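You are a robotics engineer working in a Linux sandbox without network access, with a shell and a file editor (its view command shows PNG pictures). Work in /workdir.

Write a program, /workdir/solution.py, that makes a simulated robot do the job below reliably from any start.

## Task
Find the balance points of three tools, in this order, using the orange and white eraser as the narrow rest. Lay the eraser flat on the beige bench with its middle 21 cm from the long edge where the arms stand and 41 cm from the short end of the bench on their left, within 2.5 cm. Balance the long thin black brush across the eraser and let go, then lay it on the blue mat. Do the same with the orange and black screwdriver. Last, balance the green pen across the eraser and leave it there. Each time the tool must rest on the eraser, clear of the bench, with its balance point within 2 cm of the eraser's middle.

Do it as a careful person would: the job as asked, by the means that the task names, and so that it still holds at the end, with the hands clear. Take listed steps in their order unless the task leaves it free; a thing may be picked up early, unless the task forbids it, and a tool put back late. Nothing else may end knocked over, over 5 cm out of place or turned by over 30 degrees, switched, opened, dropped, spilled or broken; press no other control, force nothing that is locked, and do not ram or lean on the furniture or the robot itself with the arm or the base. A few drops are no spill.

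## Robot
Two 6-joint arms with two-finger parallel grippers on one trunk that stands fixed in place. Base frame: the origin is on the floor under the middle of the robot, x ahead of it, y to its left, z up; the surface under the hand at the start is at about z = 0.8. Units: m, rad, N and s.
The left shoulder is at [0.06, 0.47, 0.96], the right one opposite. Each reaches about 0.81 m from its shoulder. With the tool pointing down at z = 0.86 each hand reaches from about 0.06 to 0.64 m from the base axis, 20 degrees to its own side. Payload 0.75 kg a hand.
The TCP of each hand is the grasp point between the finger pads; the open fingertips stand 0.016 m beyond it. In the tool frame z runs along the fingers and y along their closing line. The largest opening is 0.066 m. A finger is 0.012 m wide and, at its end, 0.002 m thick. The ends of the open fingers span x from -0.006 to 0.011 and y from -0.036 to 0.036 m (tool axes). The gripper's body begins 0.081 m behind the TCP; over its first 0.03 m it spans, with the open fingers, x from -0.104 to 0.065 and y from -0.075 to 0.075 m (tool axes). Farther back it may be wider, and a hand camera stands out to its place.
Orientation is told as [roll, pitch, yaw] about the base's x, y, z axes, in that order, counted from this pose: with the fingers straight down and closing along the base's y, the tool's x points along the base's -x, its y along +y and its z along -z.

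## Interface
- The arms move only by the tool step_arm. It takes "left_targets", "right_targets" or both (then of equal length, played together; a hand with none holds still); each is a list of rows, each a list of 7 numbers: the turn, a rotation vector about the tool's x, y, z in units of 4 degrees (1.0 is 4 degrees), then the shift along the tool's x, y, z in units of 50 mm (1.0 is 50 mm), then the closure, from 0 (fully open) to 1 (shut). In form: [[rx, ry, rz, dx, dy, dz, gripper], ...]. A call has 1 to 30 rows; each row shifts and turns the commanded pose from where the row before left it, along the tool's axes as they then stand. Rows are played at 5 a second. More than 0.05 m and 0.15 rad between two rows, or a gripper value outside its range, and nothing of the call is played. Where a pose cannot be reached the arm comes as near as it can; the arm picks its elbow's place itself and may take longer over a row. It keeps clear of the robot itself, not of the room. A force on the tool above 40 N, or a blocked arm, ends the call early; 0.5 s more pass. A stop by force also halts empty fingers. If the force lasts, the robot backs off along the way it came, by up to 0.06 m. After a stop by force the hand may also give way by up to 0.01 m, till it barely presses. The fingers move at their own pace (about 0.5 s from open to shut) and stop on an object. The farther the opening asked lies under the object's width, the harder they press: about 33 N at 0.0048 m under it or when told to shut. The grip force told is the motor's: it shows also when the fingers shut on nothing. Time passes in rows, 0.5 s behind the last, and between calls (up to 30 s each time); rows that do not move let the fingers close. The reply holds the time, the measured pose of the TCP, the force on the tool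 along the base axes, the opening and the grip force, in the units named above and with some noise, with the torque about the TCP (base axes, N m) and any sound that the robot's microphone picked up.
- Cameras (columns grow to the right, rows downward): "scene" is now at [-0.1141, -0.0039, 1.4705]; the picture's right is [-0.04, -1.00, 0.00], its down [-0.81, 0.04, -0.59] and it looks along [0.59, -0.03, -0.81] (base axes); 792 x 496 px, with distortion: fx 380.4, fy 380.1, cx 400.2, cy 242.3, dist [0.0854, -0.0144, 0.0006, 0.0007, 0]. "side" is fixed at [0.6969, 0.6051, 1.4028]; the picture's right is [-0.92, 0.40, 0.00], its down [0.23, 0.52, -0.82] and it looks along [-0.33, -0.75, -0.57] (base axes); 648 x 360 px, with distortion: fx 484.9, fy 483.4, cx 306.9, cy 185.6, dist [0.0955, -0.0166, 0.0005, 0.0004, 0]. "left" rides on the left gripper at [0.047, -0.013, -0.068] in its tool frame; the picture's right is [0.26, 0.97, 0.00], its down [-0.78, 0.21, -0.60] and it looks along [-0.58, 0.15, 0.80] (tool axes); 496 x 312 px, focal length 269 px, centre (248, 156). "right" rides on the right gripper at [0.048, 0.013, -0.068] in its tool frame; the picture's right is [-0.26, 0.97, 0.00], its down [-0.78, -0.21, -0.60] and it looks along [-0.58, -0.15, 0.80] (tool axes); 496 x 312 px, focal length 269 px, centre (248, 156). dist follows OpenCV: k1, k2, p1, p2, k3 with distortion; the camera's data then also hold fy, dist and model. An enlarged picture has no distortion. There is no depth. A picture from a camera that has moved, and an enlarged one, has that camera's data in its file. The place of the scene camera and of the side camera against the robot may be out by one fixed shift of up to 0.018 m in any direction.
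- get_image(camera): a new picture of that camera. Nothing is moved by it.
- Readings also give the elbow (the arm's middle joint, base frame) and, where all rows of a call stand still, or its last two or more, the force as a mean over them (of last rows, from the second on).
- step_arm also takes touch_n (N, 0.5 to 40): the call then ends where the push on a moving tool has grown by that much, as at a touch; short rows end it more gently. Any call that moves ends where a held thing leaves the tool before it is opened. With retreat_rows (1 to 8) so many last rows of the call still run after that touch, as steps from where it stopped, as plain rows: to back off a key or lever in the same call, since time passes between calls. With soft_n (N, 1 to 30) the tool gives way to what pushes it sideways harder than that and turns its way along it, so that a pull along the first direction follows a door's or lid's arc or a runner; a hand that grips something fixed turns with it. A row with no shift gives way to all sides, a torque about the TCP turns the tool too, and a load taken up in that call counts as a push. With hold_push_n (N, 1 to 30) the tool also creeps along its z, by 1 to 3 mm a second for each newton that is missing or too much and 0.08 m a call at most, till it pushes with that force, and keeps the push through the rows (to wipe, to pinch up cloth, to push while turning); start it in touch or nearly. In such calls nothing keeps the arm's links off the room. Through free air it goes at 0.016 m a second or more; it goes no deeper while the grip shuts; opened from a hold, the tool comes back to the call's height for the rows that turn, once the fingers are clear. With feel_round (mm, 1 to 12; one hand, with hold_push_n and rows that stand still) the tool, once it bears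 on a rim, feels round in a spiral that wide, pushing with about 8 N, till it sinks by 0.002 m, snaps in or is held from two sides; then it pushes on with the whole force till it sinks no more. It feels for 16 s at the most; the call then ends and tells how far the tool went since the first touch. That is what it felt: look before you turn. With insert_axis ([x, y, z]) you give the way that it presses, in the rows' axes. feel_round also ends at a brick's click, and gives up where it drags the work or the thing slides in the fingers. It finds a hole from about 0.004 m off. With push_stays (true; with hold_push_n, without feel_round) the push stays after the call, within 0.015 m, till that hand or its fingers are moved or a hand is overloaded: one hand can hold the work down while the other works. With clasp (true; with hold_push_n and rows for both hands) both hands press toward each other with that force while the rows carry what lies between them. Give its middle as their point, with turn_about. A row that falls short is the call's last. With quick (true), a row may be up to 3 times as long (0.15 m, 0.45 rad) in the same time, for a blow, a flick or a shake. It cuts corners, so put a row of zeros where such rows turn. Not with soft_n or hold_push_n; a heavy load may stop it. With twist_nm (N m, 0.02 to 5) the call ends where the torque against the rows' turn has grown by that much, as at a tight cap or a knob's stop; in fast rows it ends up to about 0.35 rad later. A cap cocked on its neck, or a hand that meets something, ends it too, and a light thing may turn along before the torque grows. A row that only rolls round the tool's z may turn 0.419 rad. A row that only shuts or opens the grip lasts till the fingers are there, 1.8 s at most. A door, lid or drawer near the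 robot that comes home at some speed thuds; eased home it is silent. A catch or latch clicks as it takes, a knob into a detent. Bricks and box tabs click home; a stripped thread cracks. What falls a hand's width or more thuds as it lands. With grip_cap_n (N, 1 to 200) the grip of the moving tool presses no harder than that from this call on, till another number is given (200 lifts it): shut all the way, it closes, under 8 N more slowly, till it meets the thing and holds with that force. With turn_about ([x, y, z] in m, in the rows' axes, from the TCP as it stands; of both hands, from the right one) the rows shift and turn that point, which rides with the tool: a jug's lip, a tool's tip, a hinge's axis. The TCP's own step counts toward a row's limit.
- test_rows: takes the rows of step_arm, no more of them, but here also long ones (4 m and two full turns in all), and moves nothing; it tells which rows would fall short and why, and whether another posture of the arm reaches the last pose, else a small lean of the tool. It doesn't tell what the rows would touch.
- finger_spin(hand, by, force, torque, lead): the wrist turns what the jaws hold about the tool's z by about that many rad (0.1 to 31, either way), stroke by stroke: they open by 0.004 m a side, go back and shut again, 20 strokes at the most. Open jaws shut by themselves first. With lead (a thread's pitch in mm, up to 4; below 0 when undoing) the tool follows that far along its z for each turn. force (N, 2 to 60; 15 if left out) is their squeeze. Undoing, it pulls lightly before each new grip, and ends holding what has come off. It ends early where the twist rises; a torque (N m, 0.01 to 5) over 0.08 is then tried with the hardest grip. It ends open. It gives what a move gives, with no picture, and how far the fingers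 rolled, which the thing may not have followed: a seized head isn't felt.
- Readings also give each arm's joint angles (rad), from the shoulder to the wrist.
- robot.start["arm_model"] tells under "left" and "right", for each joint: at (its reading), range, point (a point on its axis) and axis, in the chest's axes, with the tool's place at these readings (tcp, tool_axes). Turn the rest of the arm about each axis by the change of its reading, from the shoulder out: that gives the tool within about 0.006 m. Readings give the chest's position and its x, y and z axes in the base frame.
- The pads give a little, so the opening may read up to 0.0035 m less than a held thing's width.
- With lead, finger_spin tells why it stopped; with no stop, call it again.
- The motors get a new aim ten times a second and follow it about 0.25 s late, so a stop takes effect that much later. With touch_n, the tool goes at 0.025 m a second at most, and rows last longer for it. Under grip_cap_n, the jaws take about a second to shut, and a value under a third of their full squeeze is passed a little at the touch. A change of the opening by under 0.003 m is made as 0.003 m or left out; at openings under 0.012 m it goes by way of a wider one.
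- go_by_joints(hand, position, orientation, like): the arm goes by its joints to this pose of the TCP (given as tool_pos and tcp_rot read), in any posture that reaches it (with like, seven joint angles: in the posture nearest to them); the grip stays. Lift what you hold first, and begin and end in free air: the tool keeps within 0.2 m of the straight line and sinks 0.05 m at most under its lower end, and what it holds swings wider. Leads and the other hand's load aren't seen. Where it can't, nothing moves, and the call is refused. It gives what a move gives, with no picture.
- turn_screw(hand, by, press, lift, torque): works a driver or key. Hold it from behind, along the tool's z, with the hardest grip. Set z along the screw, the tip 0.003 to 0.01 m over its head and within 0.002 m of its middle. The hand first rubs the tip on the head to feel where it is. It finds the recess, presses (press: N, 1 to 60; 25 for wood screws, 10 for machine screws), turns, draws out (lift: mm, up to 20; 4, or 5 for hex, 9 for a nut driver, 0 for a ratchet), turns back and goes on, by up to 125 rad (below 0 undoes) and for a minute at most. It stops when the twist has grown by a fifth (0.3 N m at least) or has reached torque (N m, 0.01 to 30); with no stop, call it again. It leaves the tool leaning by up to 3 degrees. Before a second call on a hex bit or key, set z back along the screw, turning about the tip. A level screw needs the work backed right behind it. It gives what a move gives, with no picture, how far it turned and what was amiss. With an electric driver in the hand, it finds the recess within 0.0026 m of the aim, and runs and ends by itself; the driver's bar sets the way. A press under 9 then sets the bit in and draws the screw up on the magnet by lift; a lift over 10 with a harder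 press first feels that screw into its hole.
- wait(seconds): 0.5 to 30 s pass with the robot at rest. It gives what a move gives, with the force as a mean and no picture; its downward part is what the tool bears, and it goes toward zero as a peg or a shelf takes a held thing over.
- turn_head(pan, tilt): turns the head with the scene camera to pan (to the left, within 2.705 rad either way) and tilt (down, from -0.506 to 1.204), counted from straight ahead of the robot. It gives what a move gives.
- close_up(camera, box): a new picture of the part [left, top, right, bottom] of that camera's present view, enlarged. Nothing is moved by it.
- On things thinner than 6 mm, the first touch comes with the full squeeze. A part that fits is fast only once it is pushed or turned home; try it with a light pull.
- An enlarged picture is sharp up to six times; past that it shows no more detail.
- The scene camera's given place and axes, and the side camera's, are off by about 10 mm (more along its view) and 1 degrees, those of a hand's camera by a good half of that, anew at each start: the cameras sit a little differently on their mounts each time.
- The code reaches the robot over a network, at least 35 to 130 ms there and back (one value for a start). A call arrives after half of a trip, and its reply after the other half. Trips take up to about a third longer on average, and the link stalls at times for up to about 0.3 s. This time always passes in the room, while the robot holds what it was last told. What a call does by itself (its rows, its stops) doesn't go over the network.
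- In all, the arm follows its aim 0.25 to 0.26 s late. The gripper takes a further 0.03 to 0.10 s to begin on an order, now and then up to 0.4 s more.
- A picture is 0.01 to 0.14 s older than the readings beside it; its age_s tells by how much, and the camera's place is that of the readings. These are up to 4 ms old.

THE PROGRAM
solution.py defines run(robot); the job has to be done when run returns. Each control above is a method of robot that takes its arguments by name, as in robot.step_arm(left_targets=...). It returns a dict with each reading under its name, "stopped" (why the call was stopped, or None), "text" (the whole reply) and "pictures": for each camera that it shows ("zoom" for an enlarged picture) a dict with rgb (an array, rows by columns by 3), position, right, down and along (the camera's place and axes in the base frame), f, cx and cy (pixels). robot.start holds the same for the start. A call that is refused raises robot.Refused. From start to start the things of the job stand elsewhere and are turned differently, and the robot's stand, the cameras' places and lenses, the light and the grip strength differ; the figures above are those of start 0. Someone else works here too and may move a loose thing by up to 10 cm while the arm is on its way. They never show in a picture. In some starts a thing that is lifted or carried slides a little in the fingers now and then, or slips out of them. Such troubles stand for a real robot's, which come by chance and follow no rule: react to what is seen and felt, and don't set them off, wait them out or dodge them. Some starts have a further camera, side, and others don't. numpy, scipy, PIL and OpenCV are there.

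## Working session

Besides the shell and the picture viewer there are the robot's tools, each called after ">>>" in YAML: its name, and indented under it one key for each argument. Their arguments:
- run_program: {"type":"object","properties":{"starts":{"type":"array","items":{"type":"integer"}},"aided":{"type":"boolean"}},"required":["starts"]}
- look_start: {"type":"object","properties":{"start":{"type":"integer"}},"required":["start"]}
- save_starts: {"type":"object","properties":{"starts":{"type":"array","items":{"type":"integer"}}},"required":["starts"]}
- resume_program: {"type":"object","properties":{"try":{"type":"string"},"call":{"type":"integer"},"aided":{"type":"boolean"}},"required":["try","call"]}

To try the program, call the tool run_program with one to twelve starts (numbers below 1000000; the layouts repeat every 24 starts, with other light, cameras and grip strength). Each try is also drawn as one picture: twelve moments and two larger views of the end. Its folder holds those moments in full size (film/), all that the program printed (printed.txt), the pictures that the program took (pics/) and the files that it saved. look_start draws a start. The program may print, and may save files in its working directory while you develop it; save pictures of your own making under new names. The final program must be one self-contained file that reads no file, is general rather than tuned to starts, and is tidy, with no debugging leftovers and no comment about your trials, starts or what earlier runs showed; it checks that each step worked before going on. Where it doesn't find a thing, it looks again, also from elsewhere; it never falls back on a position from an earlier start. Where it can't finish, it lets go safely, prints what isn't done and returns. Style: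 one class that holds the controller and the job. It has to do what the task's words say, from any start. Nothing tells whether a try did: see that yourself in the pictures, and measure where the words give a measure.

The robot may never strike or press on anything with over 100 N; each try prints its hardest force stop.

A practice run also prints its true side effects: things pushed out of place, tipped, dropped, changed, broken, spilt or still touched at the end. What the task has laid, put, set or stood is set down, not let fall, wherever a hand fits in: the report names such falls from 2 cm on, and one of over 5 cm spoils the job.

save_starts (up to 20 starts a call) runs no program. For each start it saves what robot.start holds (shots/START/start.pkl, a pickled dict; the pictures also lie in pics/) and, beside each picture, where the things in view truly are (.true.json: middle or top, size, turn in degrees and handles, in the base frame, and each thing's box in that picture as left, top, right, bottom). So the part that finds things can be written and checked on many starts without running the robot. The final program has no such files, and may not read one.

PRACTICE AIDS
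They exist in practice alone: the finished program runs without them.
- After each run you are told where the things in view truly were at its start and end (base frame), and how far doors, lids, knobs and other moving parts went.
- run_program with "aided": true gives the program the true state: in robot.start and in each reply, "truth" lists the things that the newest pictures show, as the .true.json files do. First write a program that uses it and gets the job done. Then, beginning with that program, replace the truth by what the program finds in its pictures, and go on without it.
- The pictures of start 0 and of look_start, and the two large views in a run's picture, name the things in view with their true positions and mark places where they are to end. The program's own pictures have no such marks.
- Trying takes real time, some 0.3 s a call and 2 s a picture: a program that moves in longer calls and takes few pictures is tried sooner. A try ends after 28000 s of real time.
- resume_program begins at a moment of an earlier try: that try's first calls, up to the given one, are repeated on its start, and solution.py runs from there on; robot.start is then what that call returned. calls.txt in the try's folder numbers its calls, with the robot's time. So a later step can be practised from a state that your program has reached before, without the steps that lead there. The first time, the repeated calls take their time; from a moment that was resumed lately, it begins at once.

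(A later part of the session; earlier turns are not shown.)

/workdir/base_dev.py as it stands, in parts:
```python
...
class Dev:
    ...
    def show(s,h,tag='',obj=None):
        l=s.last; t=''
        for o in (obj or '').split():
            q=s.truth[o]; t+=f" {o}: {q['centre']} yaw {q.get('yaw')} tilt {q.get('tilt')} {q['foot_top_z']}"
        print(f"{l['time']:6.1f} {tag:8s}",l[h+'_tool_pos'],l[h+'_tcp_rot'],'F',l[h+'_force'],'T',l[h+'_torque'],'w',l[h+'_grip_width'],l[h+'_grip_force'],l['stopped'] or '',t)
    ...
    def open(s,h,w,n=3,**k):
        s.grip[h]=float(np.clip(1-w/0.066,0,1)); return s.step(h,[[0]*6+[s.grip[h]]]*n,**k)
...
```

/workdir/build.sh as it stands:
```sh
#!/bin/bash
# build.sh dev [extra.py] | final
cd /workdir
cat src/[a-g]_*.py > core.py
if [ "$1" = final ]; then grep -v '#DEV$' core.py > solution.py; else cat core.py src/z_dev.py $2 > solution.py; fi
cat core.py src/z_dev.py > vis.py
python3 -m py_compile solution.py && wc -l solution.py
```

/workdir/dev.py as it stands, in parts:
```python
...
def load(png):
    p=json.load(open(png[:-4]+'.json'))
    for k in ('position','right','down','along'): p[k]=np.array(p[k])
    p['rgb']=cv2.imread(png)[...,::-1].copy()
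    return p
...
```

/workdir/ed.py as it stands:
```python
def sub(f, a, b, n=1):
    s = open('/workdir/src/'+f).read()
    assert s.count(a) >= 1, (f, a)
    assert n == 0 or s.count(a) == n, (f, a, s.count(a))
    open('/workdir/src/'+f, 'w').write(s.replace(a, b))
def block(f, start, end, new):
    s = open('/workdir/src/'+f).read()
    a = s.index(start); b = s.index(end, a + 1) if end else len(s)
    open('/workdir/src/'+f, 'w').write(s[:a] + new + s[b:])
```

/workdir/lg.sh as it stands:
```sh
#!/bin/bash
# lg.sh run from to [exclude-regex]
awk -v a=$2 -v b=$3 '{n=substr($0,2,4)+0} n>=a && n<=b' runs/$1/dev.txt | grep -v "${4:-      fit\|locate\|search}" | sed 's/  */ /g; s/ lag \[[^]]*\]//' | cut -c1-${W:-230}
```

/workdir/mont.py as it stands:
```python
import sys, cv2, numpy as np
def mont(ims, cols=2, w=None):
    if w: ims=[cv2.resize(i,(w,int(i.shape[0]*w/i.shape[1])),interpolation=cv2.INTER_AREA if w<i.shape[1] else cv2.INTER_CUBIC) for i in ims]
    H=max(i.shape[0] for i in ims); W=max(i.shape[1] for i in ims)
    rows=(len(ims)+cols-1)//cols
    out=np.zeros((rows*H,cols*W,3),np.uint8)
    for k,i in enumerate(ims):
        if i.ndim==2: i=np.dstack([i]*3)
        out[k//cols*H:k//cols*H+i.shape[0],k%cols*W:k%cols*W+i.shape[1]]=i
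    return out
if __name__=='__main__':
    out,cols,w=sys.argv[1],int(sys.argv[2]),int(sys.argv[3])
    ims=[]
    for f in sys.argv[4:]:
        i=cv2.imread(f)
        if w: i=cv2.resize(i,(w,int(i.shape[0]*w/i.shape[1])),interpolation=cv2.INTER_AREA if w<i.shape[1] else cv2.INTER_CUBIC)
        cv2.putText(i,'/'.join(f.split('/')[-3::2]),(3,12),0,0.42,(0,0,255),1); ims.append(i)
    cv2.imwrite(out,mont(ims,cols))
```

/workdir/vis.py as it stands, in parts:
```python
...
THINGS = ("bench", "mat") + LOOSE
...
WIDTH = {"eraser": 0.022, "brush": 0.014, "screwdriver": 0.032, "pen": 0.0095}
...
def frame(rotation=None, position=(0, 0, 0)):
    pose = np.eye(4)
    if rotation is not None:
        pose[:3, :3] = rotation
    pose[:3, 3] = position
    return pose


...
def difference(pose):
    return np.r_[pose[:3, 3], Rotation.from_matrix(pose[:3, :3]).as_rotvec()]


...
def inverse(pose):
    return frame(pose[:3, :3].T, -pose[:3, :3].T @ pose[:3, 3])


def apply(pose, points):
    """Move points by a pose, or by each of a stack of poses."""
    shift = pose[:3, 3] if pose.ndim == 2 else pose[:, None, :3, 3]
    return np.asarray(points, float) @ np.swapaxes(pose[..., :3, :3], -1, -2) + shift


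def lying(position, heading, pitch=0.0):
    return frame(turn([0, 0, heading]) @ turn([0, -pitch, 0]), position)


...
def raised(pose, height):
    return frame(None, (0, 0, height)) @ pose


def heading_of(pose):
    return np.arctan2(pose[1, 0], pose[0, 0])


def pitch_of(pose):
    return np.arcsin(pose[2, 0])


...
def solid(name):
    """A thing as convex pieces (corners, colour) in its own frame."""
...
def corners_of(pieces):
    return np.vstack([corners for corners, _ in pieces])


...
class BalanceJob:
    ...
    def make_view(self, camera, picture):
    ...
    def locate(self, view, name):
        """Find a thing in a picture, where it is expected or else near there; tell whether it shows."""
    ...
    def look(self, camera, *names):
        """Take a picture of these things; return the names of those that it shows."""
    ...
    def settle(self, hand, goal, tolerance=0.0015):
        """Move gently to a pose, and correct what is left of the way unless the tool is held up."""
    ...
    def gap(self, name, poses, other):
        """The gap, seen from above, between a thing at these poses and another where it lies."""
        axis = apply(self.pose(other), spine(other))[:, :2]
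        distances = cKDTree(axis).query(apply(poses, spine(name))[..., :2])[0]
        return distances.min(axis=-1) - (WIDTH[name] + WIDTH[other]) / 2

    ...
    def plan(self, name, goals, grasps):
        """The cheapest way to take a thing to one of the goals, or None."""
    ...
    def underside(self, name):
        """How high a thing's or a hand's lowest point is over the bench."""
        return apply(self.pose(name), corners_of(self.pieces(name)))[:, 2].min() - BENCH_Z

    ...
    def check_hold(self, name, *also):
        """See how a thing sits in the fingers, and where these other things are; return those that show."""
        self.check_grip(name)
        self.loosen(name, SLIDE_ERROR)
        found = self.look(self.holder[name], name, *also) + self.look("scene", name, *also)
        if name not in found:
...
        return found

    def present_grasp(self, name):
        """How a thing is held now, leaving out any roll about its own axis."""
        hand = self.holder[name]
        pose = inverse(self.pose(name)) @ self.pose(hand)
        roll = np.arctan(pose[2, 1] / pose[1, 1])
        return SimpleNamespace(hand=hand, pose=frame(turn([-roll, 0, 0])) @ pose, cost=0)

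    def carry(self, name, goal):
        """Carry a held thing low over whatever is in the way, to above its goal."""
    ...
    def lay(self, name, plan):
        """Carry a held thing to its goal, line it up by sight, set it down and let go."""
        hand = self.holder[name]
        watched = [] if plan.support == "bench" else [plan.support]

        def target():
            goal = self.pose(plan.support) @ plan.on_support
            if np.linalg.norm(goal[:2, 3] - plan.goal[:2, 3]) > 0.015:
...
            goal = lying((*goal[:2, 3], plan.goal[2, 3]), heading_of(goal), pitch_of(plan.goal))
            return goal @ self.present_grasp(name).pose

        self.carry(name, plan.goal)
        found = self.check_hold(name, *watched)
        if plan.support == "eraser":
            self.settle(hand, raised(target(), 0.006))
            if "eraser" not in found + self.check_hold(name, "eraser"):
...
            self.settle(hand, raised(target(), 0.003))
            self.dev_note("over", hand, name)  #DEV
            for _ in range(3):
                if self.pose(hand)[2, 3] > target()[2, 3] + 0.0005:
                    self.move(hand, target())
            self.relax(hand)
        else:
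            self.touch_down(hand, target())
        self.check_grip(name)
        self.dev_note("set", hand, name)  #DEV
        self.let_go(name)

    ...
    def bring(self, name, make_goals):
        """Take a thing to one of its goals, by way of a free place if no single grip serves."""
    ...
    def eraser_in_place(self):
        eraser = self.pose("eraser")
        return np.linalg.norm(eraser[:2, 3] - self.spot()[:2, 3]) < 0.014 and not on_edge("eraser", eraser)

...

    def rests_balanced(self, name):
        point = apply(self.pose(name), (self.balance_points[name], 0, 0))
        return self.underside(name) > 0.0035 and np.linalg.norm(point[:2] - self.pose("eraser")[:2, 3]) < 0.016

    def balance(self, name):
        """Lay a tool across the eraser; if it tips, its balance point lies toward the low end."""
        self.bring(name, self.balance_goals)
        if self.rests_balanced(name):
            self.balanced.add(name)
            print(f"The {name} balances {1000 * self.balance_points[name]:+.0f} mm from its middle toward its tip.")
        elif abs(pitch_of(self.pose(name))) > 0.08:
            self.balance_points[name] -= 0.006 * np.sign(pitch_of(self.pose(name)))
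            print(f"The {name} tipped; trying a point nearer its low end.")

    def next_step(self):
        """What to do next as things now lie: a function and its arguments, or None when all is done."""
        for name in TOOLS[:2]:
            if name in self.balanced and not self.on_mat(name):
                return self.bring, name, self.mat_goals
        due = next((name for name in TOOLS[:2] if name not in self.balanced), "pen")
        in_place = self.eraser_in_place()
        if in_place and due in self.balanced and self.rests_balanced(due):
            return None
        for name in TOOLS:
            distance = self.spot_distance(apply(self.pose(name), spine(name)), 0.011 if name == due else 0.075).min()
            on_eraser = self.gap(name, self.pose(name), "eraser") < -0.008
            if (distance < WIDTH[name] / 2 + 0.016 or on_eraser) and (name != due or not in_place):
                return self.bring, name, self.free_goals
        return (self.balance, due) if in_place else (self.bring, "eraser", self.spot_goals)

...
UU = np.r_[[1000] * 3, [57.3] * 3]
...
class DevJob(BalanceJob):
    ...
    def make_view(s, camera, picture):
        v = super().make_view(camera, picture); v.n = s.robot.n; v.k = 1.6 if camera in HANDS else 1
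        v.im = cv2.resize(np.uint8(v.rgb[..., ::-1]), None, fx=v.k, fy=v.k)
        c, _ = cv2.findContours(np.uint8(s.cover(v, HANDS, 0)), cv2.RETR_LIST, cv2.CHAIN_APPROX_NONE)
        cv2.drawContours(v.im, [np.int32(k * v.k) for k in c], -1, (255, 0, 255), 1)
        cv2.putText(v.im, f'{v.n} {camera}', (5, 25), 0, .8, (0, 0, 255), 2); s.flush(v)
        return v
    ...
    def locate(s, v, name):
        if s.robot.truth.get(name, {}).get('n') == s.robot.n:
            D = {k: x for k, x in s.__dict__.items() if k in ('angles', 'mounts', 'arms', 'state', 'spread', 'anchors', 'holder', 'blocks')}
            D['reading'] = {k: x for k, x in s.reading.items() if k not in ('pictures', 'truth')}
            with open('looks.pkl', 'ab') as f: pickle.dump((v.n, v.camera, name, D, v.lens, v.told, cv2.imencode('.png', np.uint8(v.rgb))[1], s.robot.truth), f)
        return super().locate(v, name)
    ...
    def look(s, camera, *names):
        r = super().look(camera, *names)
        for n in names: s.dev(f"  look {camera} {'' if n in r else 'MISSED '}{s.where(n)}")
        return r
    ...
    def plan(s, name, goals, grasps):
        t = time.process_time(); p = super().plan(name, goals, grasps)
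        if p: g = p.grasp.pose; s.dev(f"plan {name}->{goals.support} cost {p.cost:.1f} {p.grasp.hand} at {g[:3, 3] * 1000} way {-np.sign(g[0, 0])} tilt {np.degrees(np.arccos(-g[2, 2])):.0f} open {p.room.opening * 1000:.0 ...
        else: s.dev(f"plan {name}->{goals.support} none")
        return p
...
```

>>> run_program:
  starts: [48,74,75,79]
  aided: true

```text
start 48: the program ran to its end; ended at 328 s after 277 calls; force stops 0; side effects: none; picture: runs/013_start48/film.png
truly, at the start (base frame, m): eraser middle [0.277, -0.063, 0.806], turned -180.0 degrees; test bench top [0.61, -0.55, 0.8], turned -180.0 degrees; flux brush middle [0.401, -0.018, 0.804], turned -180.0 degrees; rework mat top [0.662, -0.111, 0.802], turned 80.0 degrees; cross screwdriver middle [0.321, 0.198, 0.815], turned -180.0 degrees; pen middle [0.441, -0.23, 0.805], turned -180.0 degrees
truly, at the end (base frame, m): eraser middle [0.419, -0.101, 0.806], turned 179.0 degrees; test bench top [0.61, -0.55, 0.8], turned -180.0 degrees; flux brush middle [0.637, -0.084, 0.807], turned -145.0 degrees; rework mat top [0.662, -0.111, 0.802], turned 80.0 degrees; cross screwdriver middle [0.656, -0.139, 0.818], turned 35.0 degrees; pen middle [0.417, -0.101, 0.817], turned -92.0 degrees; near tester start button middle [0.502, -0.882, 0.931], slid to -0.0 (shut 0.0, open 0.004); small board tray middle [0.612, -0.475, 0.832], turned 180.0 degrees
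truly, parts that move: near tester start button slides from 0 (shut) to 4 (open) mm: -0 at the start, -0 to -0 on the way, -0 at the end; tray clamp air switch turns from 0 (shut) to 90 (open) degrees: 0 at the start, 0 to 0 on the way, 0 at the end
MODE []
The brush balances -1 mm from its middle toward its tip.
BAL brush True under 11.7 pitch 0.1 eraser at [-1.2 -0.9] true [-1.  -0.1] tilt 0 [0.812, 0.821]
The screwdriver balances -17 mm from its middle toward its tip.
BAL screwdriver True under 7.1 pitch 0.6 eraser at [-16.   -2.1] true [-14.9  -3.3] tilt 4 [0.805, 0.85]
The pen balances +0 mm from its middle toward its tip.
BAL pen True under 11.9 pitch -0.6 eraser at [0.  0.1] true [-0.1  2. ] tilt 0 [0.812, 0.822]
Done: the brush and the screwdriver lie on the mat, and the pen is balanced.

start 74: the program ran to its end; ended at 658 s after 559 calls; force stops 0; side effects: none; picture: runs/013_start74/film.png
truly, at the start (base frame, m): eraser middle [0.393, 0.002, 0.806], turned 180.0 degrees; test bench top [0.61, -0.55, 0.8], turned 180.0 degrees; flux brush middle [0.445, 0.04, 0.804], turned 180.0 degrees; rework mat top [0.673, -0.186, 0.802], turned 8.0 degrees; cross screwdriver middle [0.325, 0.13, 0.815], turned 180.0 degrees; pen middle [0.432, -0.216, 0.805], turned 180.0 degrees; rework mat middle [0.673, -0.186, 0.801], turned 8.0 degrees; small board tray middle [0.612, -0.475, 0.832], turned 180.0 degrees
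truly, at the end (base frame, m): eraser middle [0.419, -0.097, 0.806], turned -180.0 degrees; test bench top [0.61, -0.55, 0.8], turned 180.0 degrees; flux brush middle [0.642, -0.181, 0.807], turned 23.0 degrees; rework mat top [0.673, -0.186, 0.802], turned 8.0 degrees; cross screwdriver middle [0.678, -0.226, 0.818], turned 23.0 degrees; pen middle [0.437, -0.214, 0.805], turned 180.0 degrees; near tester start button middle [0.502, -0.882, 0.931], slid to -0.0 (shut 0.0, open 0.004); small board tray middle [0.612, -0.475, 0.832], turned 180.0 degrees
truly, parts that move: near tester start button slides from 0 (shut) to 4 (open) mm: -0 at the start, -0 to -0 on the way, -0 at the end; tray clamp air switch turns from 0 (shut) to 90 (open) degrees: 0 at the start, 0 to 0 on the way, 0 at the end; main switch turns from 0 (shut) to 90 (open) degrees: 90 at the start, 90 to 90 on the way, 90 at the end
MODE [('eraser', 'brush', 0, 0.001, 0), ('pen', 'eraser', 0, 0.002, 2)]
SHOVED eraser 2.0
The brush balances -1 mm from its middle toward its tip.
BAL brush True under 12.3 pitch -0.2 eraser at [-1.  -0.5] true [0. 0.] tilt 0 [0.812, 0.821]
Setback: the screwdriver isn't where it was.
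The screwdriver balances -17 mm from its middle toward its tip.
BAL screwdriver True under 7.3 pitch 0.3 eraser at [-16.5   0.1] true [-16.    0.3] tilt 4 [0.805, 0.85]
Setback: the pen doesn't show in the fingers.
Setback: the pen doesn't show in the fingers.
Setback: the pen doesn't show in the fingers.
Setback: the pen doesn't show in the fingers.
Setback: the pen doesn't show in the fingers.
Setback: the pen doesn't show in the fingers.
Setback: the pen doesn't show in the fingers.
Setback: the pen doesn't show in the fingers.
Setback: the pen doesn't show in the fingers.
Setback: the pen doesn't show in the fingers.
Setback: the pen doesn't show in the fingers.
Setback: the pen doesn't show in the fingers.
Not done: the pen isn't balanced.

start 75: the program ran to its end; ended at 531 s after 456 calls; force stops 0; side effects: none; picture: runs/013_start75/film.png
truly, at the start (base frame, m): eraser middle [0.368, -0.057, 0.806], turned 180.0 degrees; test bench top [0.61, -0.55, 0.8], turned 180.0 degrees; flux brush middle [0.306, 0.007, 0.804], turned 180.0 degrees; rework mat top [0.584, -0.167, 0.802], turned -87.0 degrees; cross screwdriver middle [0.442, 0.086, 0.815], turned 180.0 degrees; pen middle [0.396, -0.323, 0.805], turned 180.0 degrees; rework mat middle [0.584, -0.167, 0.801], turned -87.0 degrees; small board tray middle [0.612, -0.475, 0.832], turned 180.0 degrees
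truly, at the end (base frame, m): eraser middle [0.421, -0.101, 0.806], turned 180.0 degrees; test bench top [0.61, -0.55, 0.8], turned 180.0 degrees; flux brush middle [0.615, -0.194, 0.807], turned -118.0 degrees; rework mat top [0.584, -0.167, 0.802], turned -87.0 degrees; cross screwdriver middle [0.515, -0.171, 0.818], turned -87.0 degrees; pen middle [0.418, -0.101, 0.817], turned -90.0 degrees; small board tray middle [0.612, -0.475, 0.832], turned 180.0 degrees
truly, parts that move: near tester start button slides from 0 (shut) to 4 (open) mm: -0 at the start, -0 to -0 on the way, -0 at the end; tray clamp air switch turns from 0 (shut) to 90 (open) degrees: 0 at the start, 0 to 0 on the way, 0 at the end; main switch turns from 0 (shut) to 90 (open) degrees: 90 at the start, 90 to 90 on the way, 90 at the end
MODE [('screwdriver', 'eraser', 0.06, 0.002, 1)]
The brush balances -1 mm from its middle toward its tip.
BAL brush True under 12.1 pitch 0.1 eraser at [-1.  -2.5] true [ 0. -2.] tilt 0 [0.812, 0.821]
SHOVED screwdriver -6.1
The screwdriver tipped; trying a point nearer its low end.
BAL screwdriver False under 0.6 pitch -16.1 eraser at [-12.9  -4.6] true [-20.7  -5.5] tilt 13 [0.797, 0.872]
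The screwdriver balances -11 mm from its middle toward its tip.
BAL screwdriver True under 4.4 pitch 2.3 eraser at [-12.7   1. ] true [-11.   0.] tilt 6 [0.802, 0.854]
The pen balances +0 mm from its middle toward its tip.
BAL pen True under 12.8 pitch -0.0 eraser at [-0.8  1.6] true [0. 3.] tilt 0 [0.812, 0.822]
Done: the brush and the screwdriver lie on the mat, and the pen is balanced.

start 79: the program ran to its end; ended at 580 s after 459 calls; force stops 0; side effects: none; picture: runs/013_start79/film.png
truly, at the start (base frame, m): eraser middle [0.251, 0.009, 0.806], turned 180.0 degrees; test bench top [0.61, -0.55, 0.8], turned 180.0 degrees; flux brush middle [0.279, -0.043, 0.804], turned 180.0 degrees; rework mat top [0.624, -0.127, 0.802], turned 113.0 degrees; cross screwdriver middle [0.523, 0.19, 0.815], turned 180.0 degrees; pen middle [0.299, -0.336, 0.805], turned 180.0 degrees; rework mat middle [0.624, -0.127, 0.801], turned 113.0 degrees
truly, at the end (base frame, m): eraser middle [0.419, -0.101, 0.806], turned -178.0 degrees; test bench top [0.61, -0.55, 0.8], turned 180.0 degrees; flux brush middle [0.661, -0.21, 0.807], turned -142.0 degrees; rework mat top [0.624, -0.127, 0.802], turned 114.0 degrees; cross screwdriver middle [0.612, -0.099, 0.818], turned 69.0 degrees; pen middle [0.418, -0.101, 0.817], turned -89.0 degrees; small board tray middle [0.612, -0.475, 0.832], turned 180.0 degrees
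truly, parts that move: tray clamp air switch turns from 0 (shut) to 90 (open) degrees: 0 at the start, 0 to 0 on the way, 0 at the end; main switch turns from 0 (shut) to 90 (open) degrees: 90 at the start, 90 to 90 on the way, 90 at the end; spray bottle trigger turns from 0 (shut) to 20 (open) degrees: -0 at the start, -0 to -0 on the way, -0 at the end
MODE [('brush', 'eraser', 0, 0.003, 0.5), ('screwdriver', 'eraser', 0.06, 0.007, 1)]
Setback: the bench has moved.
SHOVED brush 1.1
The brush balances -1 mm from its middle toward its tip.
BAL brush True under 11.9 pitch 0.1 eraser at [-0.4 -0.8] true [-1. -1.] tilt 0 [0.812, 0.821]
SHOVED screwdriver -1.1
The screwdriver balances -17 mm from its middle toward its tip.
BAL screwdriver True under 7.9 pitch -0.3 eraser at [-17.2  -0.1] true [-18.   -0.4] tilt 3 [0.806, 0.849]
The pen balances +0 mm from its middle toward its tip.
BAL pen True under 12.4 pitch -0.2 eraser at [-0.1 -0.7] true [0. 1.] tilt 0 [0.812, 0.822]
Done: the brush and the screwdriver lie on the mat, and the pen is balanced.
```

```bash
cd /workdir && grep -n "plan pen" runs/013_start74/dev.txt | cut -c1-130; n=$(grep "gripped.* pen" runs/013_start74/dev.txt | head -1 | cut -c2-4); W=170 ./lg.sh 013_start74 $n $((n+5)) xxx;  python3 mont.py /tmp/m.jpg 3 640 runs/013_start74/ov_$((n+2))* runs/013_start74/ov_$((n+3))* $(ls runs/013_start74/ov_5*right.jpg | tail -1)
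```

```text
932:[353   430] plan pen->bench cost 2.1 right at [43.  0. 11.] way -1.0 tilt 0 open 38 clear 62 goal [ 426.4 -124.2  805. ] h-178
1021:[388   467] plan pen->bench cost 2.1 right at [43.  0. 11.] way -1.0 tilt 0 open 38 clear 61 goal [ 425.9 -124.4  805. ] h-17
1108:[423   506] plan pen->bench cost 2.2 right at [45.   0.  12.1] way -1.0 tilt 10 open 38 clear 60 goal [ 425.9 -124.4  805. ] 
1199:[458   544] plan pen->bench cost 2.2 right at [45.   0.  12.1] way -1.0 tilt 10 open 38 clear 60 goal [ 426.  -124.4  805. ] 
1291:[493   583] plan pen->bench cost 3.2 right at [46.5  0.  12.7] way -1.0 tilt 18 open 38 clear 55 goal [ 426.  -124.4  805. ] 
1383:[529   621] plan pen->bench cost 3.2 right at [46.5  0.  12.7] way -1.0 tilt 18 open 38 clear 55 goal [ 426.1 -124.4  805. ] 
[366 447] gripped right w8.1 g23.9 tips 1.3 F[4.6, 3.6, 2.9] pen [ 439.8 -214.7 805.5] h-179.7 p0.2 ERR [7.8 1.3 0.5] h0.3 tilt 0 [0.8, 0.81] inhand [-42.5 0. 11.7] [-0. 
[367 448] move right by [ 0. 0. 16.] err [ 0.1 0. -0.8] [0.2 0.2 0. ] tips 16.4 F[0.5, -0.7, -8.8] w8.1
[368 448] search pen 0.09 [ 2. -0. -0. 0. 0. 0.]
[368 448] locate pen [None, None]
[368 448] look right MISSED pen [ 439.9 -214.7 820.6] h-179.7 p0.3 ERR [7.9 1.3 0.6] h0.3 tilt 0 [0.815, 0.825] inhand [-42.5 0. 11.7] [-0. -0.2]
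[369 448] search pen 0.15 [ 1.7 -54. 0.2 0. 0. 0. ]
[369 448] locate pen [None, None]
[369 448] look scene MISSED pen [ 439.9 -214.7 820.6] h-179.7 p0.3 ERR [7.9 1.3 0.6] h0.3 tilt 0 [0.815, 0.825] inhand [-42.5 0. 11.7] [-0. -0.2]
[370 448] search pen 0.09 [ 2. -0. -0. 0. 0. 0.]
[370 448] locate pen [None, None]
[370 448] look right MISSED pen [ 439.9 -214.7 820.6] h-179.7 p0.3 ERR [7.9 1.3 0.6] h0.3 tilt 0 [0.815, 0.825] inhand [-42.5 0. 11.7] [-0. -0.2]
[371 448] search pen 0.15 [ 1.7 -54. 0.2 0. 0. 0. ]
[371 448] locate pen [None, None]
[371 448] look scene MISSED pen [ 439.9 -214.7 820.6] h-179.7 p0.3 ERR [7.9 1.3 0.6] h0.3 tilt 0 [0.815, 0.825] inhand [-42.5 0. 11.7] [-0. -0.2]
```

View /tmp/m.jpg

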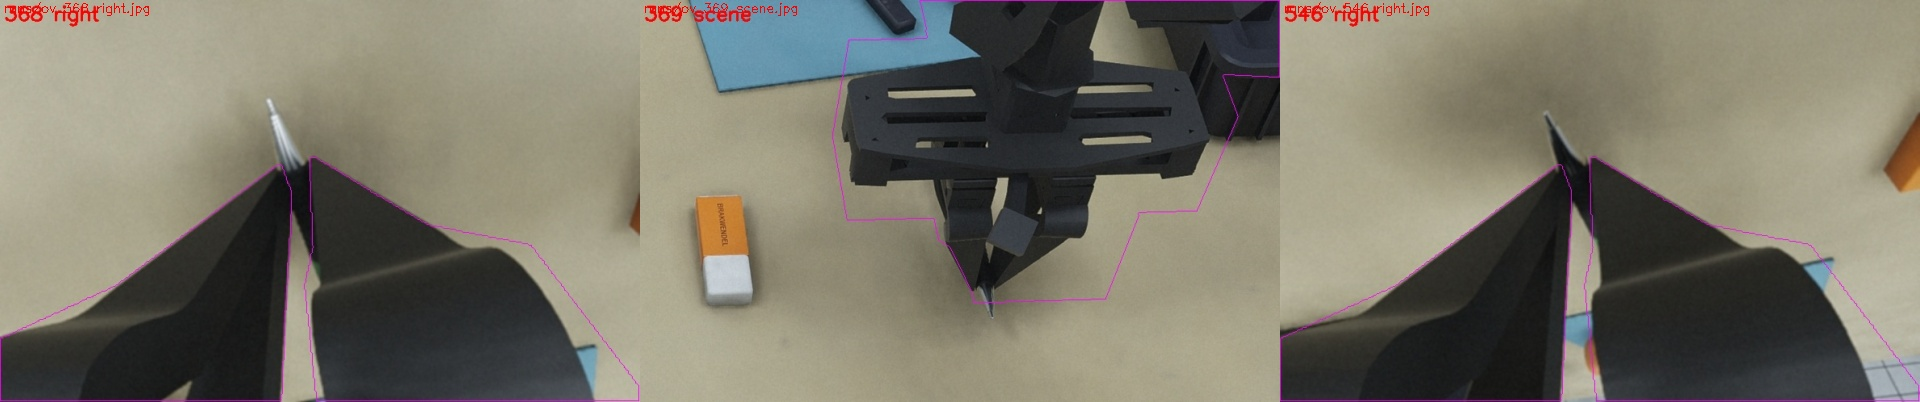

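```bash
cd /workdir && n=$(grep "BAL screw" runs/013_start75/dev.txt | head -1 | cut -c2-4); grep "plan \|on top\|rolled" runs/013_start75/dev.txt | sed 's/  */ /g' | cut -c1-130 | sed -n 4,14p; W=190 ./lg.sh 013_start75 $((n-32)) $n "   fit\|move right\|search eraser\|locate eraser"; ls runs/013_start75/ov_* | awk -F_ -v n=$n '$3<=n && $3>n-28'
```

```text
[ 93 102] plan brush->mat cost 3.3 right at [27.9 0. 13.4] way -1.0 tilt 25 open 42 clear 9 goal [ 614.8 -196.7 807.1] h-117 q [[1
[128 141] plan screwdriver->bench cost 13.5 left at [-42.9 0. 8.8] way -1.0 tilt 31 open 60 clear 95 goal [355.3 -56.2 812.7] h180
[128 141] plan screwdriver->bench cost 3.8 left at [-47. 0. 8.1] way -1.0 tilt 10 open 60 clear 95 goal [304.1 9.8 812.8] h91 q [[
[165 187] plan screwdriver->bench cost 5.9 right at [-43. 0. 7.] way 1.0 tilt 0 open 60 clear 39 goal [355.6 -55.3 812.7] h180 q [
[205 240] plan screwdriver->eraser cost 18.5 right at [-45.5 0. 8.7] way -1.0 tilt 18 open 40 clear -1 goal [ 414.8 -114.3 824.9] 
[205 240] plan screwdriver->bench cost 18.8 right at [-45.5 0. 8.7] way -1.0 tilt 18 open 40 clear -1 goal [304.2 -49.9 813.2] h-9
[240 286] plan screwdriver->bench cost 1.0 right at [-49. 0. 7.] way -1.0 tilt 0 open 60 clear 16 goal [ 304.7 -110. 813.2] h-90 q
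[289 344] on top right w0.0 g15.2 tips 22.5 F[6.0, 5.9, 6.8] eraser [ 412.1 -100.9 811.1] h176.5 p0.4 EDGE ERR [-4.9 0.1 0.1] h0.5
[290 347] rolled right w0.0 g14.9 tips 17.2 F[-14.3, -16.1, 0.9] eraser [ 412.1 -100.9 811.1] h176.5 p0.4 EDGE ERR [-4.9 0.1 0.1] 
[300 356] plan eraser->bench cost 0.2 right at [-3. 0. 9.9] way -1.0 tilt 0 open 50 clear 43 goal [414.8 -99.4 806.6] h-180 q [[1.
[336 397] plan screwdriver->eraser cost 0.7 right at [-47. 0. 8.1] way -1.0 tilt 10 open 60 clear 32 goal [ 417.1 -110.7 824.9] h-
[210 252] search screwdriver 0.53 [ 0.6 6.3 0.1 -0.2 -0. 4. ]
[210 252] locate screwdriver [(229, 0.75, 0.79, False), (200, 0.64, 0.73, False)]
[210 252] look right screwdriver [356. -55.3 812.5] h166.9 p-3.5 ERR [-4. 0.7 -2.5] h-0.1 tilt 0 [0.8, 0.831]
[212 254] search screwdriver 0.60 [1.9 0.5 0.1 0. 0. 0. ]
[212 254] locate screwdriver [(233, 0.64, 0.65, False), (226, 0.62, 0.64, False)]
[212 254] look right MISSED screwdriver [356. -55.3 812.5] h166.9 p-3.5 ERR [-4. 0.7 -2.5] h-0.1 tilt 0 [0.8, 0.831]
[213 254] locate screwdriver [(264, 0.98, 0.97, False), None]
[213 254] look scene screwdriver [355.9 -55.3 812.5] h166.9 p-3.5 ERR [-4.1 0.7 -2.5] h-0.1 tilt 0 [0.8, 0.831]
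[214 256] pre-grip right w39.7 g0.0 tips 3.9 F[1.3, 2.8, 6.1] screwdriver [355.9 -55.3 812.5] h166.9 p-3.5 ERR [-4.1 1.7 -2.5] h-3.1 tilt 0 [0.8, 0.831]
[215 257] gripped right w31.7 g16.9 tips 3.8 F[1.7, 4.5, 7.6] screwdriver [356.1 -55.4 812.2] h166.8 p-3.6 ERR [-2.9 0.6 -2.8] h0.8 tilt 2 [0.8, 0.831] inhand [44.7 0. -7.7] [ -0. -17.7]
[217 258] search screwdriver 0.58 [0. 0. 0. 0. 0. 0.]
[217 258] locate screwdriver [(173, 0.64, 0.58, False), (150, 0.62, 0.55, False)]
[217 258] look right screwdriver [354.8 -55.3 825.4] h166.1 p-2.7 ERR [-3.2 0.7 -3.6] h0.1 tilt 2 [0.812, 0.845] inhand [44.8 0.2 -7.7] [ 0.8 -18.1]
[218 258] locate screwdriver [(67, 1.0, 1.0, False), None]
[218 258] look scene screwdriver [354.5 -55.4 825.3] h166.2 p-2.8 ERR [-3.5 0.6 -3.7] h0.2 tilt 2 [0.812, 0.845] inhand [44.8 0.2 -7.7] [ 0.8 -18.1]
[221 266] search screwdriver 0.64 [ 2. -0. -0. 0. 0. 0.]
[221 266] locate screwdriver [(106, 0.56, 0.49, False), (100, 0.55, 0.48, False)]
[221 266] look right screwdriver [ 417.4 -114.6 834.7] h-89.6 p-0.1 ERR [-1.6 2.4 -6.3] h0.4 tilt 4 [0.819, 0.863] inhand [45.3 0.2 -7.4] [ 0.8 -17.6]
[221 266] look right eraser [418.6 -98.3 806.4] h179.2 p0.1 ERR [ 0.6 1.7 -4.6] h2.2 tilt 90 [0.8, 0.822]
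[222 266] search screwdriver 0.48 [0. 0. 0. 0. 0. 0.]
[222 266] locate screwdriver [(297, 0.92, 0.89, False), None]
[222 266] look scene screwdriver [ 416.5 -115.7 836.4] h-89.9 p-0.1 ERR [-2.5 1.3 -4.6] h0.1 tilt 4 [0.82, 0.863] inhand [45.4 0.2 -7.8] [ 0.9 -17.6]
[222 266] look scene MISSED eraser [418.4 -98.4 806.4] h179.0 p0.1 ERR [ 0.4 1.6 -4.6] h2.0 tilt 90 [0.8, 0.822]
[224 268] search screwdriver 0.61 [0. 0. 0. 0. 0. 0.]
[224 268] locate screwdriver [(103, 0.56, 0.49, False), (100, 0.55, 0.48, False)]
[224 268] look right screwdriver [ 418.5 -114.4 831.5] h-90.6 p1.4 ERR [-2.5 1.6 -6.5] h0.4 tilt 6 [0.813, 0.863] inhand [44.7 0.3 -7.8] [ 1. -18.9]
[224 268] look right eraser [418.9 -98.1 806.4] h179.1 p0.1 ERR [-0.1 0.9 -4.6] h2.1 tilt 90 [0.8, 0.822]
[225 268] search screwdriver 0.49 [ 2. 2. -0. 0. 0. 0.]
[225 268] locate screwdriver [(283, 0.78, 0.75, False), (322, 0.81, 0.79, False)]
[225 268] look scene screwdriver [ 418.7 -114.9 832.6] h-90.5 p1.3 ERR [-2.3 1.1 -5.4] h0.5 tilt 6 [0.813, 0.863] inhand [44.8 0.3 -8.4] [ 1. -18.9]
[225 268] look scene MISSED eraser [419.1 -98. 806.4] h179.0 p0.2 ERR [ 0.1 1. -4.6] h2.0 tilt 90 [0.8, 0.822]
[228 271] over right w31.4 g16.7 tips 16.6 F[-8.8, -7.3, -0.9] screwdriver [ 419.3 -116.4 827.6] h-91.0 p0.2 ERR [ -0.7 -1.4 -16.4] h3.0 tilt 17 [0.799, 0.889] inhand [44.8 0.3 -8.4] [ 1. -1
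[231 274] set right w31.4 g17.0 tips 13.0 F[2.1, 2.2, 2.8] screwdriver [ 419.3 -115. 823.8] h-90.9 p-0.2 ERR [ -0.7 -2. -19.2] h3.1 tilt 20 [0.793, 0.892] inhand [44.8 0.3 -8.4] [ 1. -18.9]
[232 276] loosed right w37.4 g0.1 tips 12.9 F[2.2, 1.6, 0.8] screwdriver [ 419.3 -115. 822.7] h-90.9 p-3.4 ERR [ -0.7 8. -11.3] h3.1 tilt 12 [0.798, 0.87]
[233 277] opened right w59.5 g0.0 tips 12.5 F[6.5, 5.2, 1.7] screwdriver [ 419.3 -115. 822.7] h-90.9 p-3.4 ERR [ -0.7 8. -11.3] h3.1 tilt 13 [0.797, 0.872]
[239 286] search screwdriver 0.68 [-4. -2.1 -0.2 0.2 0. -4. ]
[239 286] locate screwdriver [(262, 0.74, 0.69, False), (270, 0.78, 0.71, False)]
[239 286] look right screwdriver [ 416.5 -121.1 830.2] h-93.9 p-17.1 ERR [-3.5 1.9 -3.8] h0.1 tilt 13 [0.797, 0.872]
[239 286] look right eraser [ 412.6 -101.3 811.8] h174.9 p-1.7 EDGE ERR [-3.4 0.7 0.8] h-1.1 tilt 90 [0.8, 0.822]
[240 286] search screwdriver 0.88 [-1.9 -0.1 -0.6 0. 0. 0. ]
[240 286] locate screwdriver [(645, 0.85, 0.87, False), None]
[240 286] look scene screwdriver [ 416.5 -120.3 830.8] h-94.0 p-16.1 ERR [-3.5 2.7 -3.2] h0.0 tilt 13 [0.797, 0.872]
[240 286] look scene eraser [ 412.4 -101.2 812.3] h175.2 p-1.6 EDGE ERR [-3.6 0.8 1.3] h-0.8 tilt 90 [0.8, 0.822]
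[240 286] BAL screwdriver False under 0.6 pitch -16.1 eraser at [-12.9 -4.6] true [-20.7 -5.5] tilt 13 [0.797, 0.872]
[240 286] plan screwdriver->bench cost 1.0 right at [-49. 0. 7.] way -1.0 tilt 0 open 60 clear 16 goal [ 304.7 -110. 813.2] h-90 q [[1.18, 0.26, 0.97, -0.88], [1.37, 0.04, 0.96, -0.58]] (0.1
runs/013_start75/ov_213_scene.jpg
runs/013_start75/ov_217_right.jpg
runs/013_start75/ov_218_scene.jpg
runs/013_start75/ov_221_right.jpg
runs/013_start75/ov_222_scene.jpg
runs/013_start75/ov_224_right.jpg
runs/013_start75/ov_225_scene.jpg
runs/013_start75/ov_239_right.jpg
runs/013_start75/ov_240_scene.jpg
```

```bash
cd /workdir && for s in 48 74 79; do echo == $s; grep "plan \|on top\|rolled\|pre-grip" runs/013_start$s/dev.txt | sed 's/  */ /g; s/ goal.*//; s/ F\[.*//' | cut -c1-130 | head -24; done; ls -la runs/013_*/looks.pkl
```

```text
== 48
[ 15 11] plan eraser->bench cost 0.5 right at [-3. 0. 9.9] way -1.0 tilt 0 open 50 clear 28
[ 26 31] pre-grip right w50.5 g2.3 tips 2.0
[ 48 54] plan brush->eraser cost 1.6 right at [22. 0. 12.7] way -1.0 tilt 10 open 42 clear 34
[ 59 66] pre-grip right w42.2 g0.3 tips 2.6
[ 85 98] plan brush->mat cost 7.7 right at [30. 0. 13.2] way -1.0 tilt 36 open 42 clear 9
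[ 85 98] plan brush->bench cost 8.2 right at [25. 0. 12.7] way -1.0 tilt 10 open 42 clear 9
[ 93 109] pre-grip right w43.1 g0.0 tips 9.8
[116 135] plan screwdriver->eraser cost 14.3 left at [-74. 0. 8.6] way 1.0 tilt 36 open 60 clear 210
[116 135] plan screwdriver->bench cost 1.3 left at [-49. 0. 7.] way -1.0 tilt 0 open 60 clear 210
[126 151] pre-grip left w60.1 g0.1 tips 4.3
[149 178] plan screwdriver->eraser cost 1.0 right at [-69. 0. 8.1] way 1.0 tilt 10 open 60 clear 61
[162 198] pre-grip right w60.1 g0.0 tips 7.2
[194 233] plan screwdriver->mat cost 4.0 right at [-76.9 0. 8.8] way 1.0 tilt 25 open 60 clear 41
[204 245] pre-grip right w60.1 g0.0 tips 12.4
[230 274] plan pen->eraser cost 1.0 right at [21. 0. 11.] way -1.0 tilt 0 open 38 clear 64
[242 289] pre-grip right w36.9 g0.0 tips 1.5
== 74
[ 15 11] plan eraser->bench cost 10.0 left at [16.5 0. 11.6] way -1.0 tilt 18 open 34 clear 7
[ 15 11] plan eraser->bench cost 6.0 left at [16.5 0. 11.6] way -1.0 tilt 18 open 34 clear 7
[ 27 33] pre-grip left w32.9 g0.0 tips 1.5
[ 49 57] plan eraser->bench cost 7.9 left at [16.5 0. 11.6] way -1.0 tilt 18 open 50 clear 44
[ 64 72] pre-grip left w49.7 g0.1 tips 1.6
[ 94 109] plan eraser->bench cost 27.7 right at [19.1 0. 11.7] way -1.0 tilt 31 open 34 clear -3
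[ 94 109] plan eraser->bench cost 21.1 left at [17.9 0. 11.7] way -1.0 tilt 25 open 50 clear -3
[109 128] on top left w0.0 g6.7 tips 12.5
[110 130] rolled left w0.0 g5.9 tips 12.9
[120 140] plan eraser->bench cost 4.9 right at [17.9 0. 11.7] way -1.0 tilt 25 open 42 clear 7
[131 156] pre-grip right w42.4 g1.7 tips 1.5
[153 179] plan brush->eraser cost 6.9 left at [30. 0. 13.2] way -1.0 tilt 36 open 42 clear 22
[169 202] pre-grip left w41.6 g0.3 tips 2.0
[197 236] plan brush->mat cost 3.8 right at [-26.9 0. 13.4] way 1.0 tilt 25 open 42 clear 6
[209 255] pre-grip right w42.1 g0.1 tips 10.3
[230 281] plan screwdriver->eraser cost 12.3 left at [-76.9 0. 8.8] way 1.0 tilt 25 open 60 clear 138
[230 281] plan screwdriver->bench cost 1.9 left at [-49. 0. 7.] way -1.0 tilt 0 open 60 clear 138
[251 303] plan screwdriver->eraser cost 13.7 left at [-76.9 0. 8.8] way 1.0 tilt 25 open 60 clear 192
[251 303] plan screwdriver->bench cost 1.9 left at [-49. 0. 7.] way -1.0 tilt 0 open 60 clear 193
[260 318] pre-grip left w59.9 g0.0 tips 4.5
[284 346] plan screwdriver->eraser cost 1.5 right at [-67. 0. 7.] way 1.0 tilt 0 open 60 clear 45
[294 362] pre-grip right w59.9 g0.1 tips 6.0
[320 391] plan screwdriver->mat cost 3.6 right at [-71.9 0. 8.8] way 1.0 tilt 25 open 60 clear 36
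[328 400] pre-grip right w59.9 g0.1 tips 13.2
== 79
[ 15 12] plan eraser->bench cost 0.7 right at [-3. 0. 9.9] way -1.0 tilt 0 open 50 clear 11
[ 29 36] pre-grip right w49.8 g0.0 tips 0.2
[ 39 45] plan eraser->bench cost 0.2 right at [-3.3 -0.1 10.5] way -1.0 tilt 0 open 50 clear 42
[ 63 73] plan eraser->bench cost 0.3 right at [-3. 0. 9.9] way -1.0 tilt 0 open 50 clear 47
[ 75 91] pre-grip right w49.8 g0.0 tips 0.0
[101 121] plan brush->bench cost 5.1 right at [20. 0. 11.6] way -1.0 tilt 0 open 42 clear 105
[114 137] pre-grip right w42.2 g0.6 tips 0.8
[142 172] plan brush->eraser cost 5.0 right at [-50.5 0. 13.3] way -1.0 tilt 18 open 42 clear 11
[159 191] pre-grip right w42.2 g0.4 tips 0.5
[189 228] plan brush->mat cost 4.0 right at [27.9 0. 13.4] way -1.0 tilt 25 open 42 clear 8
[198 240] pre-grip right w42.0 g0.1 tips 10.1
[223 269] plan screwdriver->bench cost 8.9 left at [-44.1 0. 8.8] way -1.0 tilt 25 open 60 clear 201
[223 269] plan screwdriver->bench cost 3.8 left at [-47. 0. 8.1] way -1.0 tilt 10 open 60 clear 201
[235 288] pre-grip left w60.0 g0.0 tips 4.8
[259 318] plan screwdriver->bench cost 4.3 right at [-43. 0. 7.] way 1.0 tilt 0 open 60 clear 42
[269 336] pre-grip right w60.0 g0.1 tips 4.2
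[303 380] plan screwdriver->eraser cost 8.8 right at [-47. 0. 8.1] way -1.0 tilt 10 open 40 clear 2
[303 380] plan screwdriver->bench cost 8.6 right at [-49. 0. 7.] way -1.0 tilt 0 open 40 clear 2
[316 400] pre-grip right w39.6 g0.1 tips 4.0
[341 431] plan screwdriver->mat cost 12.2 right at [-41.2 0. 8.3] way -1.0 tilt 40 open 60 clear 11
[341 431] plan screwdriver->bench cost 6.8 right at [-49. 0. 7.] way -1.0 tilt 0 open 60 clear 12
[355 449] pre-grip right w60.0 g0.1 tips 10.7
[377 475] plan screwdriver->mat cost 5.1 right at [-76.9 0. 8.8] way 1.0 tilt 25 open 60 clear 47
[388 492] pre-grip right w59.8 g0.1 tips 6.1
-rw-r--r-- 1 agent agent 42415574 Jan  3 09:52 runs/013_start48/looks.pkl
-rw-r--r-- 1 agent agent 70841615 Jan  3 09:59 runs/013_start74/looks.pkl
-rw-r--r-- 1 agent agent 39282070 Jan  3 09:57 runs/013_start75/looks.pkl
-rw-r--r-- 1 agent agent 59990700 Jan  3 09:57 runs/013_start79/looks.pkl
```

```bash
cd /workdir && python3 - <<'E'
from ed import *
sub('g_job.py','''        found = self.look(self.holder[name], name, *also) + self.look("scene", name, *also)
        if name not in found:
            raise RuntimeError(f"the {name} doesn't show in the fingers")
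        return found
''','''        return self.look(self.holder[name], name, *also) + self.look("scene", name, *also)
''')
sub('g_job.py','''        """See how a thing sits in the fingers, and where these other things are; return those that show."""''',
'''        """Feel that a thing is still held, see how it sits and where these others are; return those that show."""''')
block('g_job.py','        def target():','''            self.settle(hand, raised(target(), 0.003))''','''        def goal():
            pose = self.pose(plan.support) @ plan.on_support
            if watched and np.linalg.norm(pose[:2, 3] - plan.goal[:2, 3]) > 0.015:
                raise RuntimeError(f"the {plan.support} has moved")
            return lying((*pose[:2, 3], plan.goal[2, 3]), heading_of(pose), pitch_of(plan.goal))

        def target():
            return goal() @ self.present_grasp(name).pose

        self.carry(name, goal())
        found = self.check_hold(name, *watched)
        if plan.support == "eraser":
            self.settle(hand, raised(target(), 0.006))
            if "eraser" not in found + self.check_hold(name, "eraser") or not self.eraser_in_place():
                raise RuntimeError("the eraser isn't where it was")
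''')
block('g_job.py','    def balance(self, name):','    def next_step(','''    def on_eraser(self, name):
        return self.gap(name, self.pose(name), "eraser") < -0.008

    def balance(self, name):
        """Lay a tool across the eraser; if it tips, its balance point lies from there toward the low end."""
        self.bring(name, self.balance_goals)
        if self.rests_balanced(name):
            self.balanced.add(name)
            print(f"The {name} balances {1000 * self.balance_points[name]:+.0f} mm from its middle toward its tip.")
        elif self.on_eraser(name) and self.eraser_in_place():
            pose, corners = self.pose(name), corners_of(self.solids[name])
            rest = apply(inverse(pose), self.pose("eraser")[:3, 3])[0]
            toward_tip = corners[np.argmin(apply(pose, corners)[:, 2]), 0] > rest
            limits = (rest + 0.007, None) if toward_tip else (None, rest - 0.007)
            self.balance_points[name] = np.clip(self.balance_points[name], *limits)
            print(f"The {name} has tipped toward its {'tip' if toward_tip else 'back end'}.")

''')
sub('g_job.py','''            on_eraser = self.gap(name, self.pose(name), "eraser") < -0.008
            if (distance < WIDTH[name] / 2 + 0.016 or on_eraser) and''','''            if (distance < WIDTH[name] / 2 + 0.016 or self.on_eraser(name)) and''')
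block('g_job.py','    def rests_balanced(','    def on_eraser(','''    def rests_balanced(self, name):
        offset = apply(self.pose(name), (self.balance_points[name], 0, 0)) - self.pose("eraser")[:3, 3]
        return self.eraser_in_place() and self.underside(name) > 0.0035 and np.hypot(*offset[:2]) < 0.016

''')
E
./build.sh dev
cat > t8.py <<'E'
# replay recorded looks; optionally disturb the in-hand belief
import sys, glob, vis
from vis import *
slide=float(sys.argv[1]); rng=np.random.default_rng(0); R={}
class J(BalanceJob):
    def __init__(s): s.solids={n:solid(n) for n in THINGS}; s.log=[]
    def dev(s,t): s.log.append(t.strip())
    def dev_fit(s,*a): pass
j=J()
for f in sys.argv[2:]:
    fh=open(f+'/looks.pkl','rb')
    while True:
        try: n,cam,name,D,lens,told,png,T=pickle.load(fh)
        except EOFError: break
        held=D['holder'][name]
        if name=='mat' or (slide and not held): continue
        j.__dict__.update(D); j.log=[]
        v=j.make_view(cam,dict(rgb=cv2.imdecode(png,1),f=lens.f,cx=lens.centre[0]+.5,cy=lens.centre[1]+.5,right=told[:3,0],down=told[:3,1],along=told[:3,2],position=told[:3,3]))
        rel=lambda: inverse(j.pose(held))@j.pose(name) if held else j.pose(name)
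        p0=rel(); sg=rng.choice([-1,1])
        if slide: j.anchors[name]=j.anchors[name]@frame(None,(sg*slide/1000,0,0))
        ok=j.locate(v,name); d=difference(inverse(p0)@rel())*UU
        R.setdefault((name,'scene' if cam=='scene' else 'hand',bool(held)),[]).append((ok,abs(d[0])))
        if not slide and (np.abs(d[:3]).max()>(3 if held else 12) or np.abs(d[4:]).max()>5): print(f[-11:],n,cam,name,held,d,j.log[-1][7:])
for k,v in sorted(R.items()):
    v=np.array(v); o=v[:,0]>0; print(k,len(v),'found',o.sum(),'| dx<3:',(v[o,1]<3).sum(),'dx>6:',(v[o,1]>6).sum())
E
(python3 t8.py 0 runs/013_* > o1.txt &  python3 t8.py 8 runs/013_* >/tmp/o8.txt; python3 t8.py 20 runs/013_* >/tmp/o20.txt; wait); cat o1.txt | sed 's/  */ /g'; echo; cat /tmp/o8.txt; echo; cat /tmp/o20.txt
```

```text
1465 solution.py
013_start48 62 right brush right [16.3 0.3 0.3 0. -0.7 0.8] brush [(125, 0.91, 0.9, False), None]
013_start48 193 right screwdriver None [ 0.8 0.6 1.6 -0.2 -5.3 -0.1] screwdriver [(293, 0.77, 0.72, False), (297, 0.77, 0.72, False)]
013_start74 93 left eraser None [-0.8 4.1 -0. -1. -1.4 -8.2] eraser [(114, 0.86, 0.78, False), (126, 0.9, 0.85, False)]
013_start75 78 right brush right [15.8 0.3 -0.2 -0.3 -3.2 -0.2] brush [(122, 0.84, 0.85, False), (204, 0.92, 0.88, False)]
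013_start75 79 scene brush right [-15.5 -0.1 1.4 -0.7 2. -0.7] brush [(82, 0.77, 0.56, False), (218, 0.91, 0.91, False)]
013_start75 204 right screwdriver None [ -0.5 -11.6 0. -0. -0. -13.3] screwdriver [(266, 0.8, 0.8, False), (275, 0.81, 0.8, False)]
013_start75 239 right screwdriver None [ 5.7 -2.8 6.8 -1.1 13.5 -2.8] screwdriver [(262, 0.74, 0.69, False), (270, 0.78, 0.71, False)]
013_start75 371 right screwdriver None [-0.5 0.2 -0.1 -0.8 -5.5 -0.1] screwdriver [(179, 0.69, 0.61, False), (180, 0.68, 0.61, False)]
013_start79 141 right brush None [-0.9 -1.3 0. -0. 0.8 7.6] brush [(215, 0.89, 0.93, False), None]
013_start79 162 right brush right [-3.9 0.5 -0.5 0.3 -0.9 0.8] brush [(115, 0.94, 0.93, False), None]
013_start79 163 scene brush right [ 4. -0. -0.3 0. 1.7 -0.1] brush [(171, 0.83, 0.89, False), None]
013_start79 302 right screwdriver None [ -0.3 -11.8 -0. 0. -0. -12.6] screwdriver [(194, 0.72, 0.65, False), (195, 0.72, 0.65, False)]
('brush', 'hand', False) 36 found 35 | dx<3: 34 dx>6: 1
('brush', 'hand', True) 22 found 22 | dx<3: 19 dx>6: 2
('brush', 'scene', False) 25 found 25 | dx<3: 21 dx>6: 0
('brush', 'scene', True) 22 found 19 | dx<3: 17 dx>6: 1
('eraser', 'hand', False) 66 found 52 | dx<3: 44 dx>6: 5
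('eraser', 'hand', True) 18 found 18 | dx<3: 18 dx>6: 0
('eraser', 'scene', False) 53 found 51 | dx<3: 49 dx>6: 0
('eraser', 'scene', True) 18 found 10 | dx<3: 10 dx>6: 0
('pen', 'hand', False) 27 found 27 | dx<3: 27 dx>6: 0
('pen', 'hand', True) 18 found 6 | dx<3: 6 dx>6: 0
('pen', 'scene', False) 18 found 18 | dx<3: 14 dx>6: 3
('pen', 'scene', True) 18 found 4 | dx<3: 4 dx>6: 0
('screwdriver', 'hand', False) 66 found 61 | dx<3: 58 dx>6: 1
('screwdriver', 'hand', True) 34 found 34 | dx<3: 34 dx>6: 0
('screwdriver', 'scene', False) 37 found 35 | dx<3: 31 dx>6: 1
('screwdriver', 'scene', True) 34 found 33 | dx<3: 33 dx>6: 0

('brush', 'hand', True) 22 found 22 | dx<3: 12 dx>6: 8
('brush', 'scene', True) 22 found 19 | dx<3: 6 dx>6: 13
('eraser', 'hand', True) 18 found 18 | dx<3: 18 dx>6: 0
('eraser', 'scene', True) 18 found 6 | dx<3: 0 dx>6: 6
('pen', 'hand', True) 18 found 6 | dx<3: 3 dx>6: 3
('pen', 'scene', True) 18 found 3 | dx<3: 0 dx>6: 3
('screwdriver', 'hand', True) 34 found 34 | dx<3: 33 dx>6: 0
('screwdriver', 'scene', True) 34 found 30 | dx<3: 10 dx>6: 19

('brush', 'hand', True) 22 found 22 | dx<3: 12 dx>6: 10
('brush', 'scene', True) 22 found 17 | dx<3: 11 dx>6: 5
('eraser', 'hand', True) 18 found 18 | dx<3: 18 dx>6: 0
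('eraser', 'scene', True) 18 found 1 | dx<3: 1 dx>6: 0
('pen', 'hand', True) 18 found 5 | dx<3: 3 dx>6: 2
('pen', 'scene', True) 18 found 4 | dx<3: 1 dx>6: 3
('screwdriver', 'hand', True) 34 found 33 | dx<3: 31 dx>6: 0
('screwdriver', 'scene', True) 34 found 24 | dx<3: 24 dx>6: 0
```

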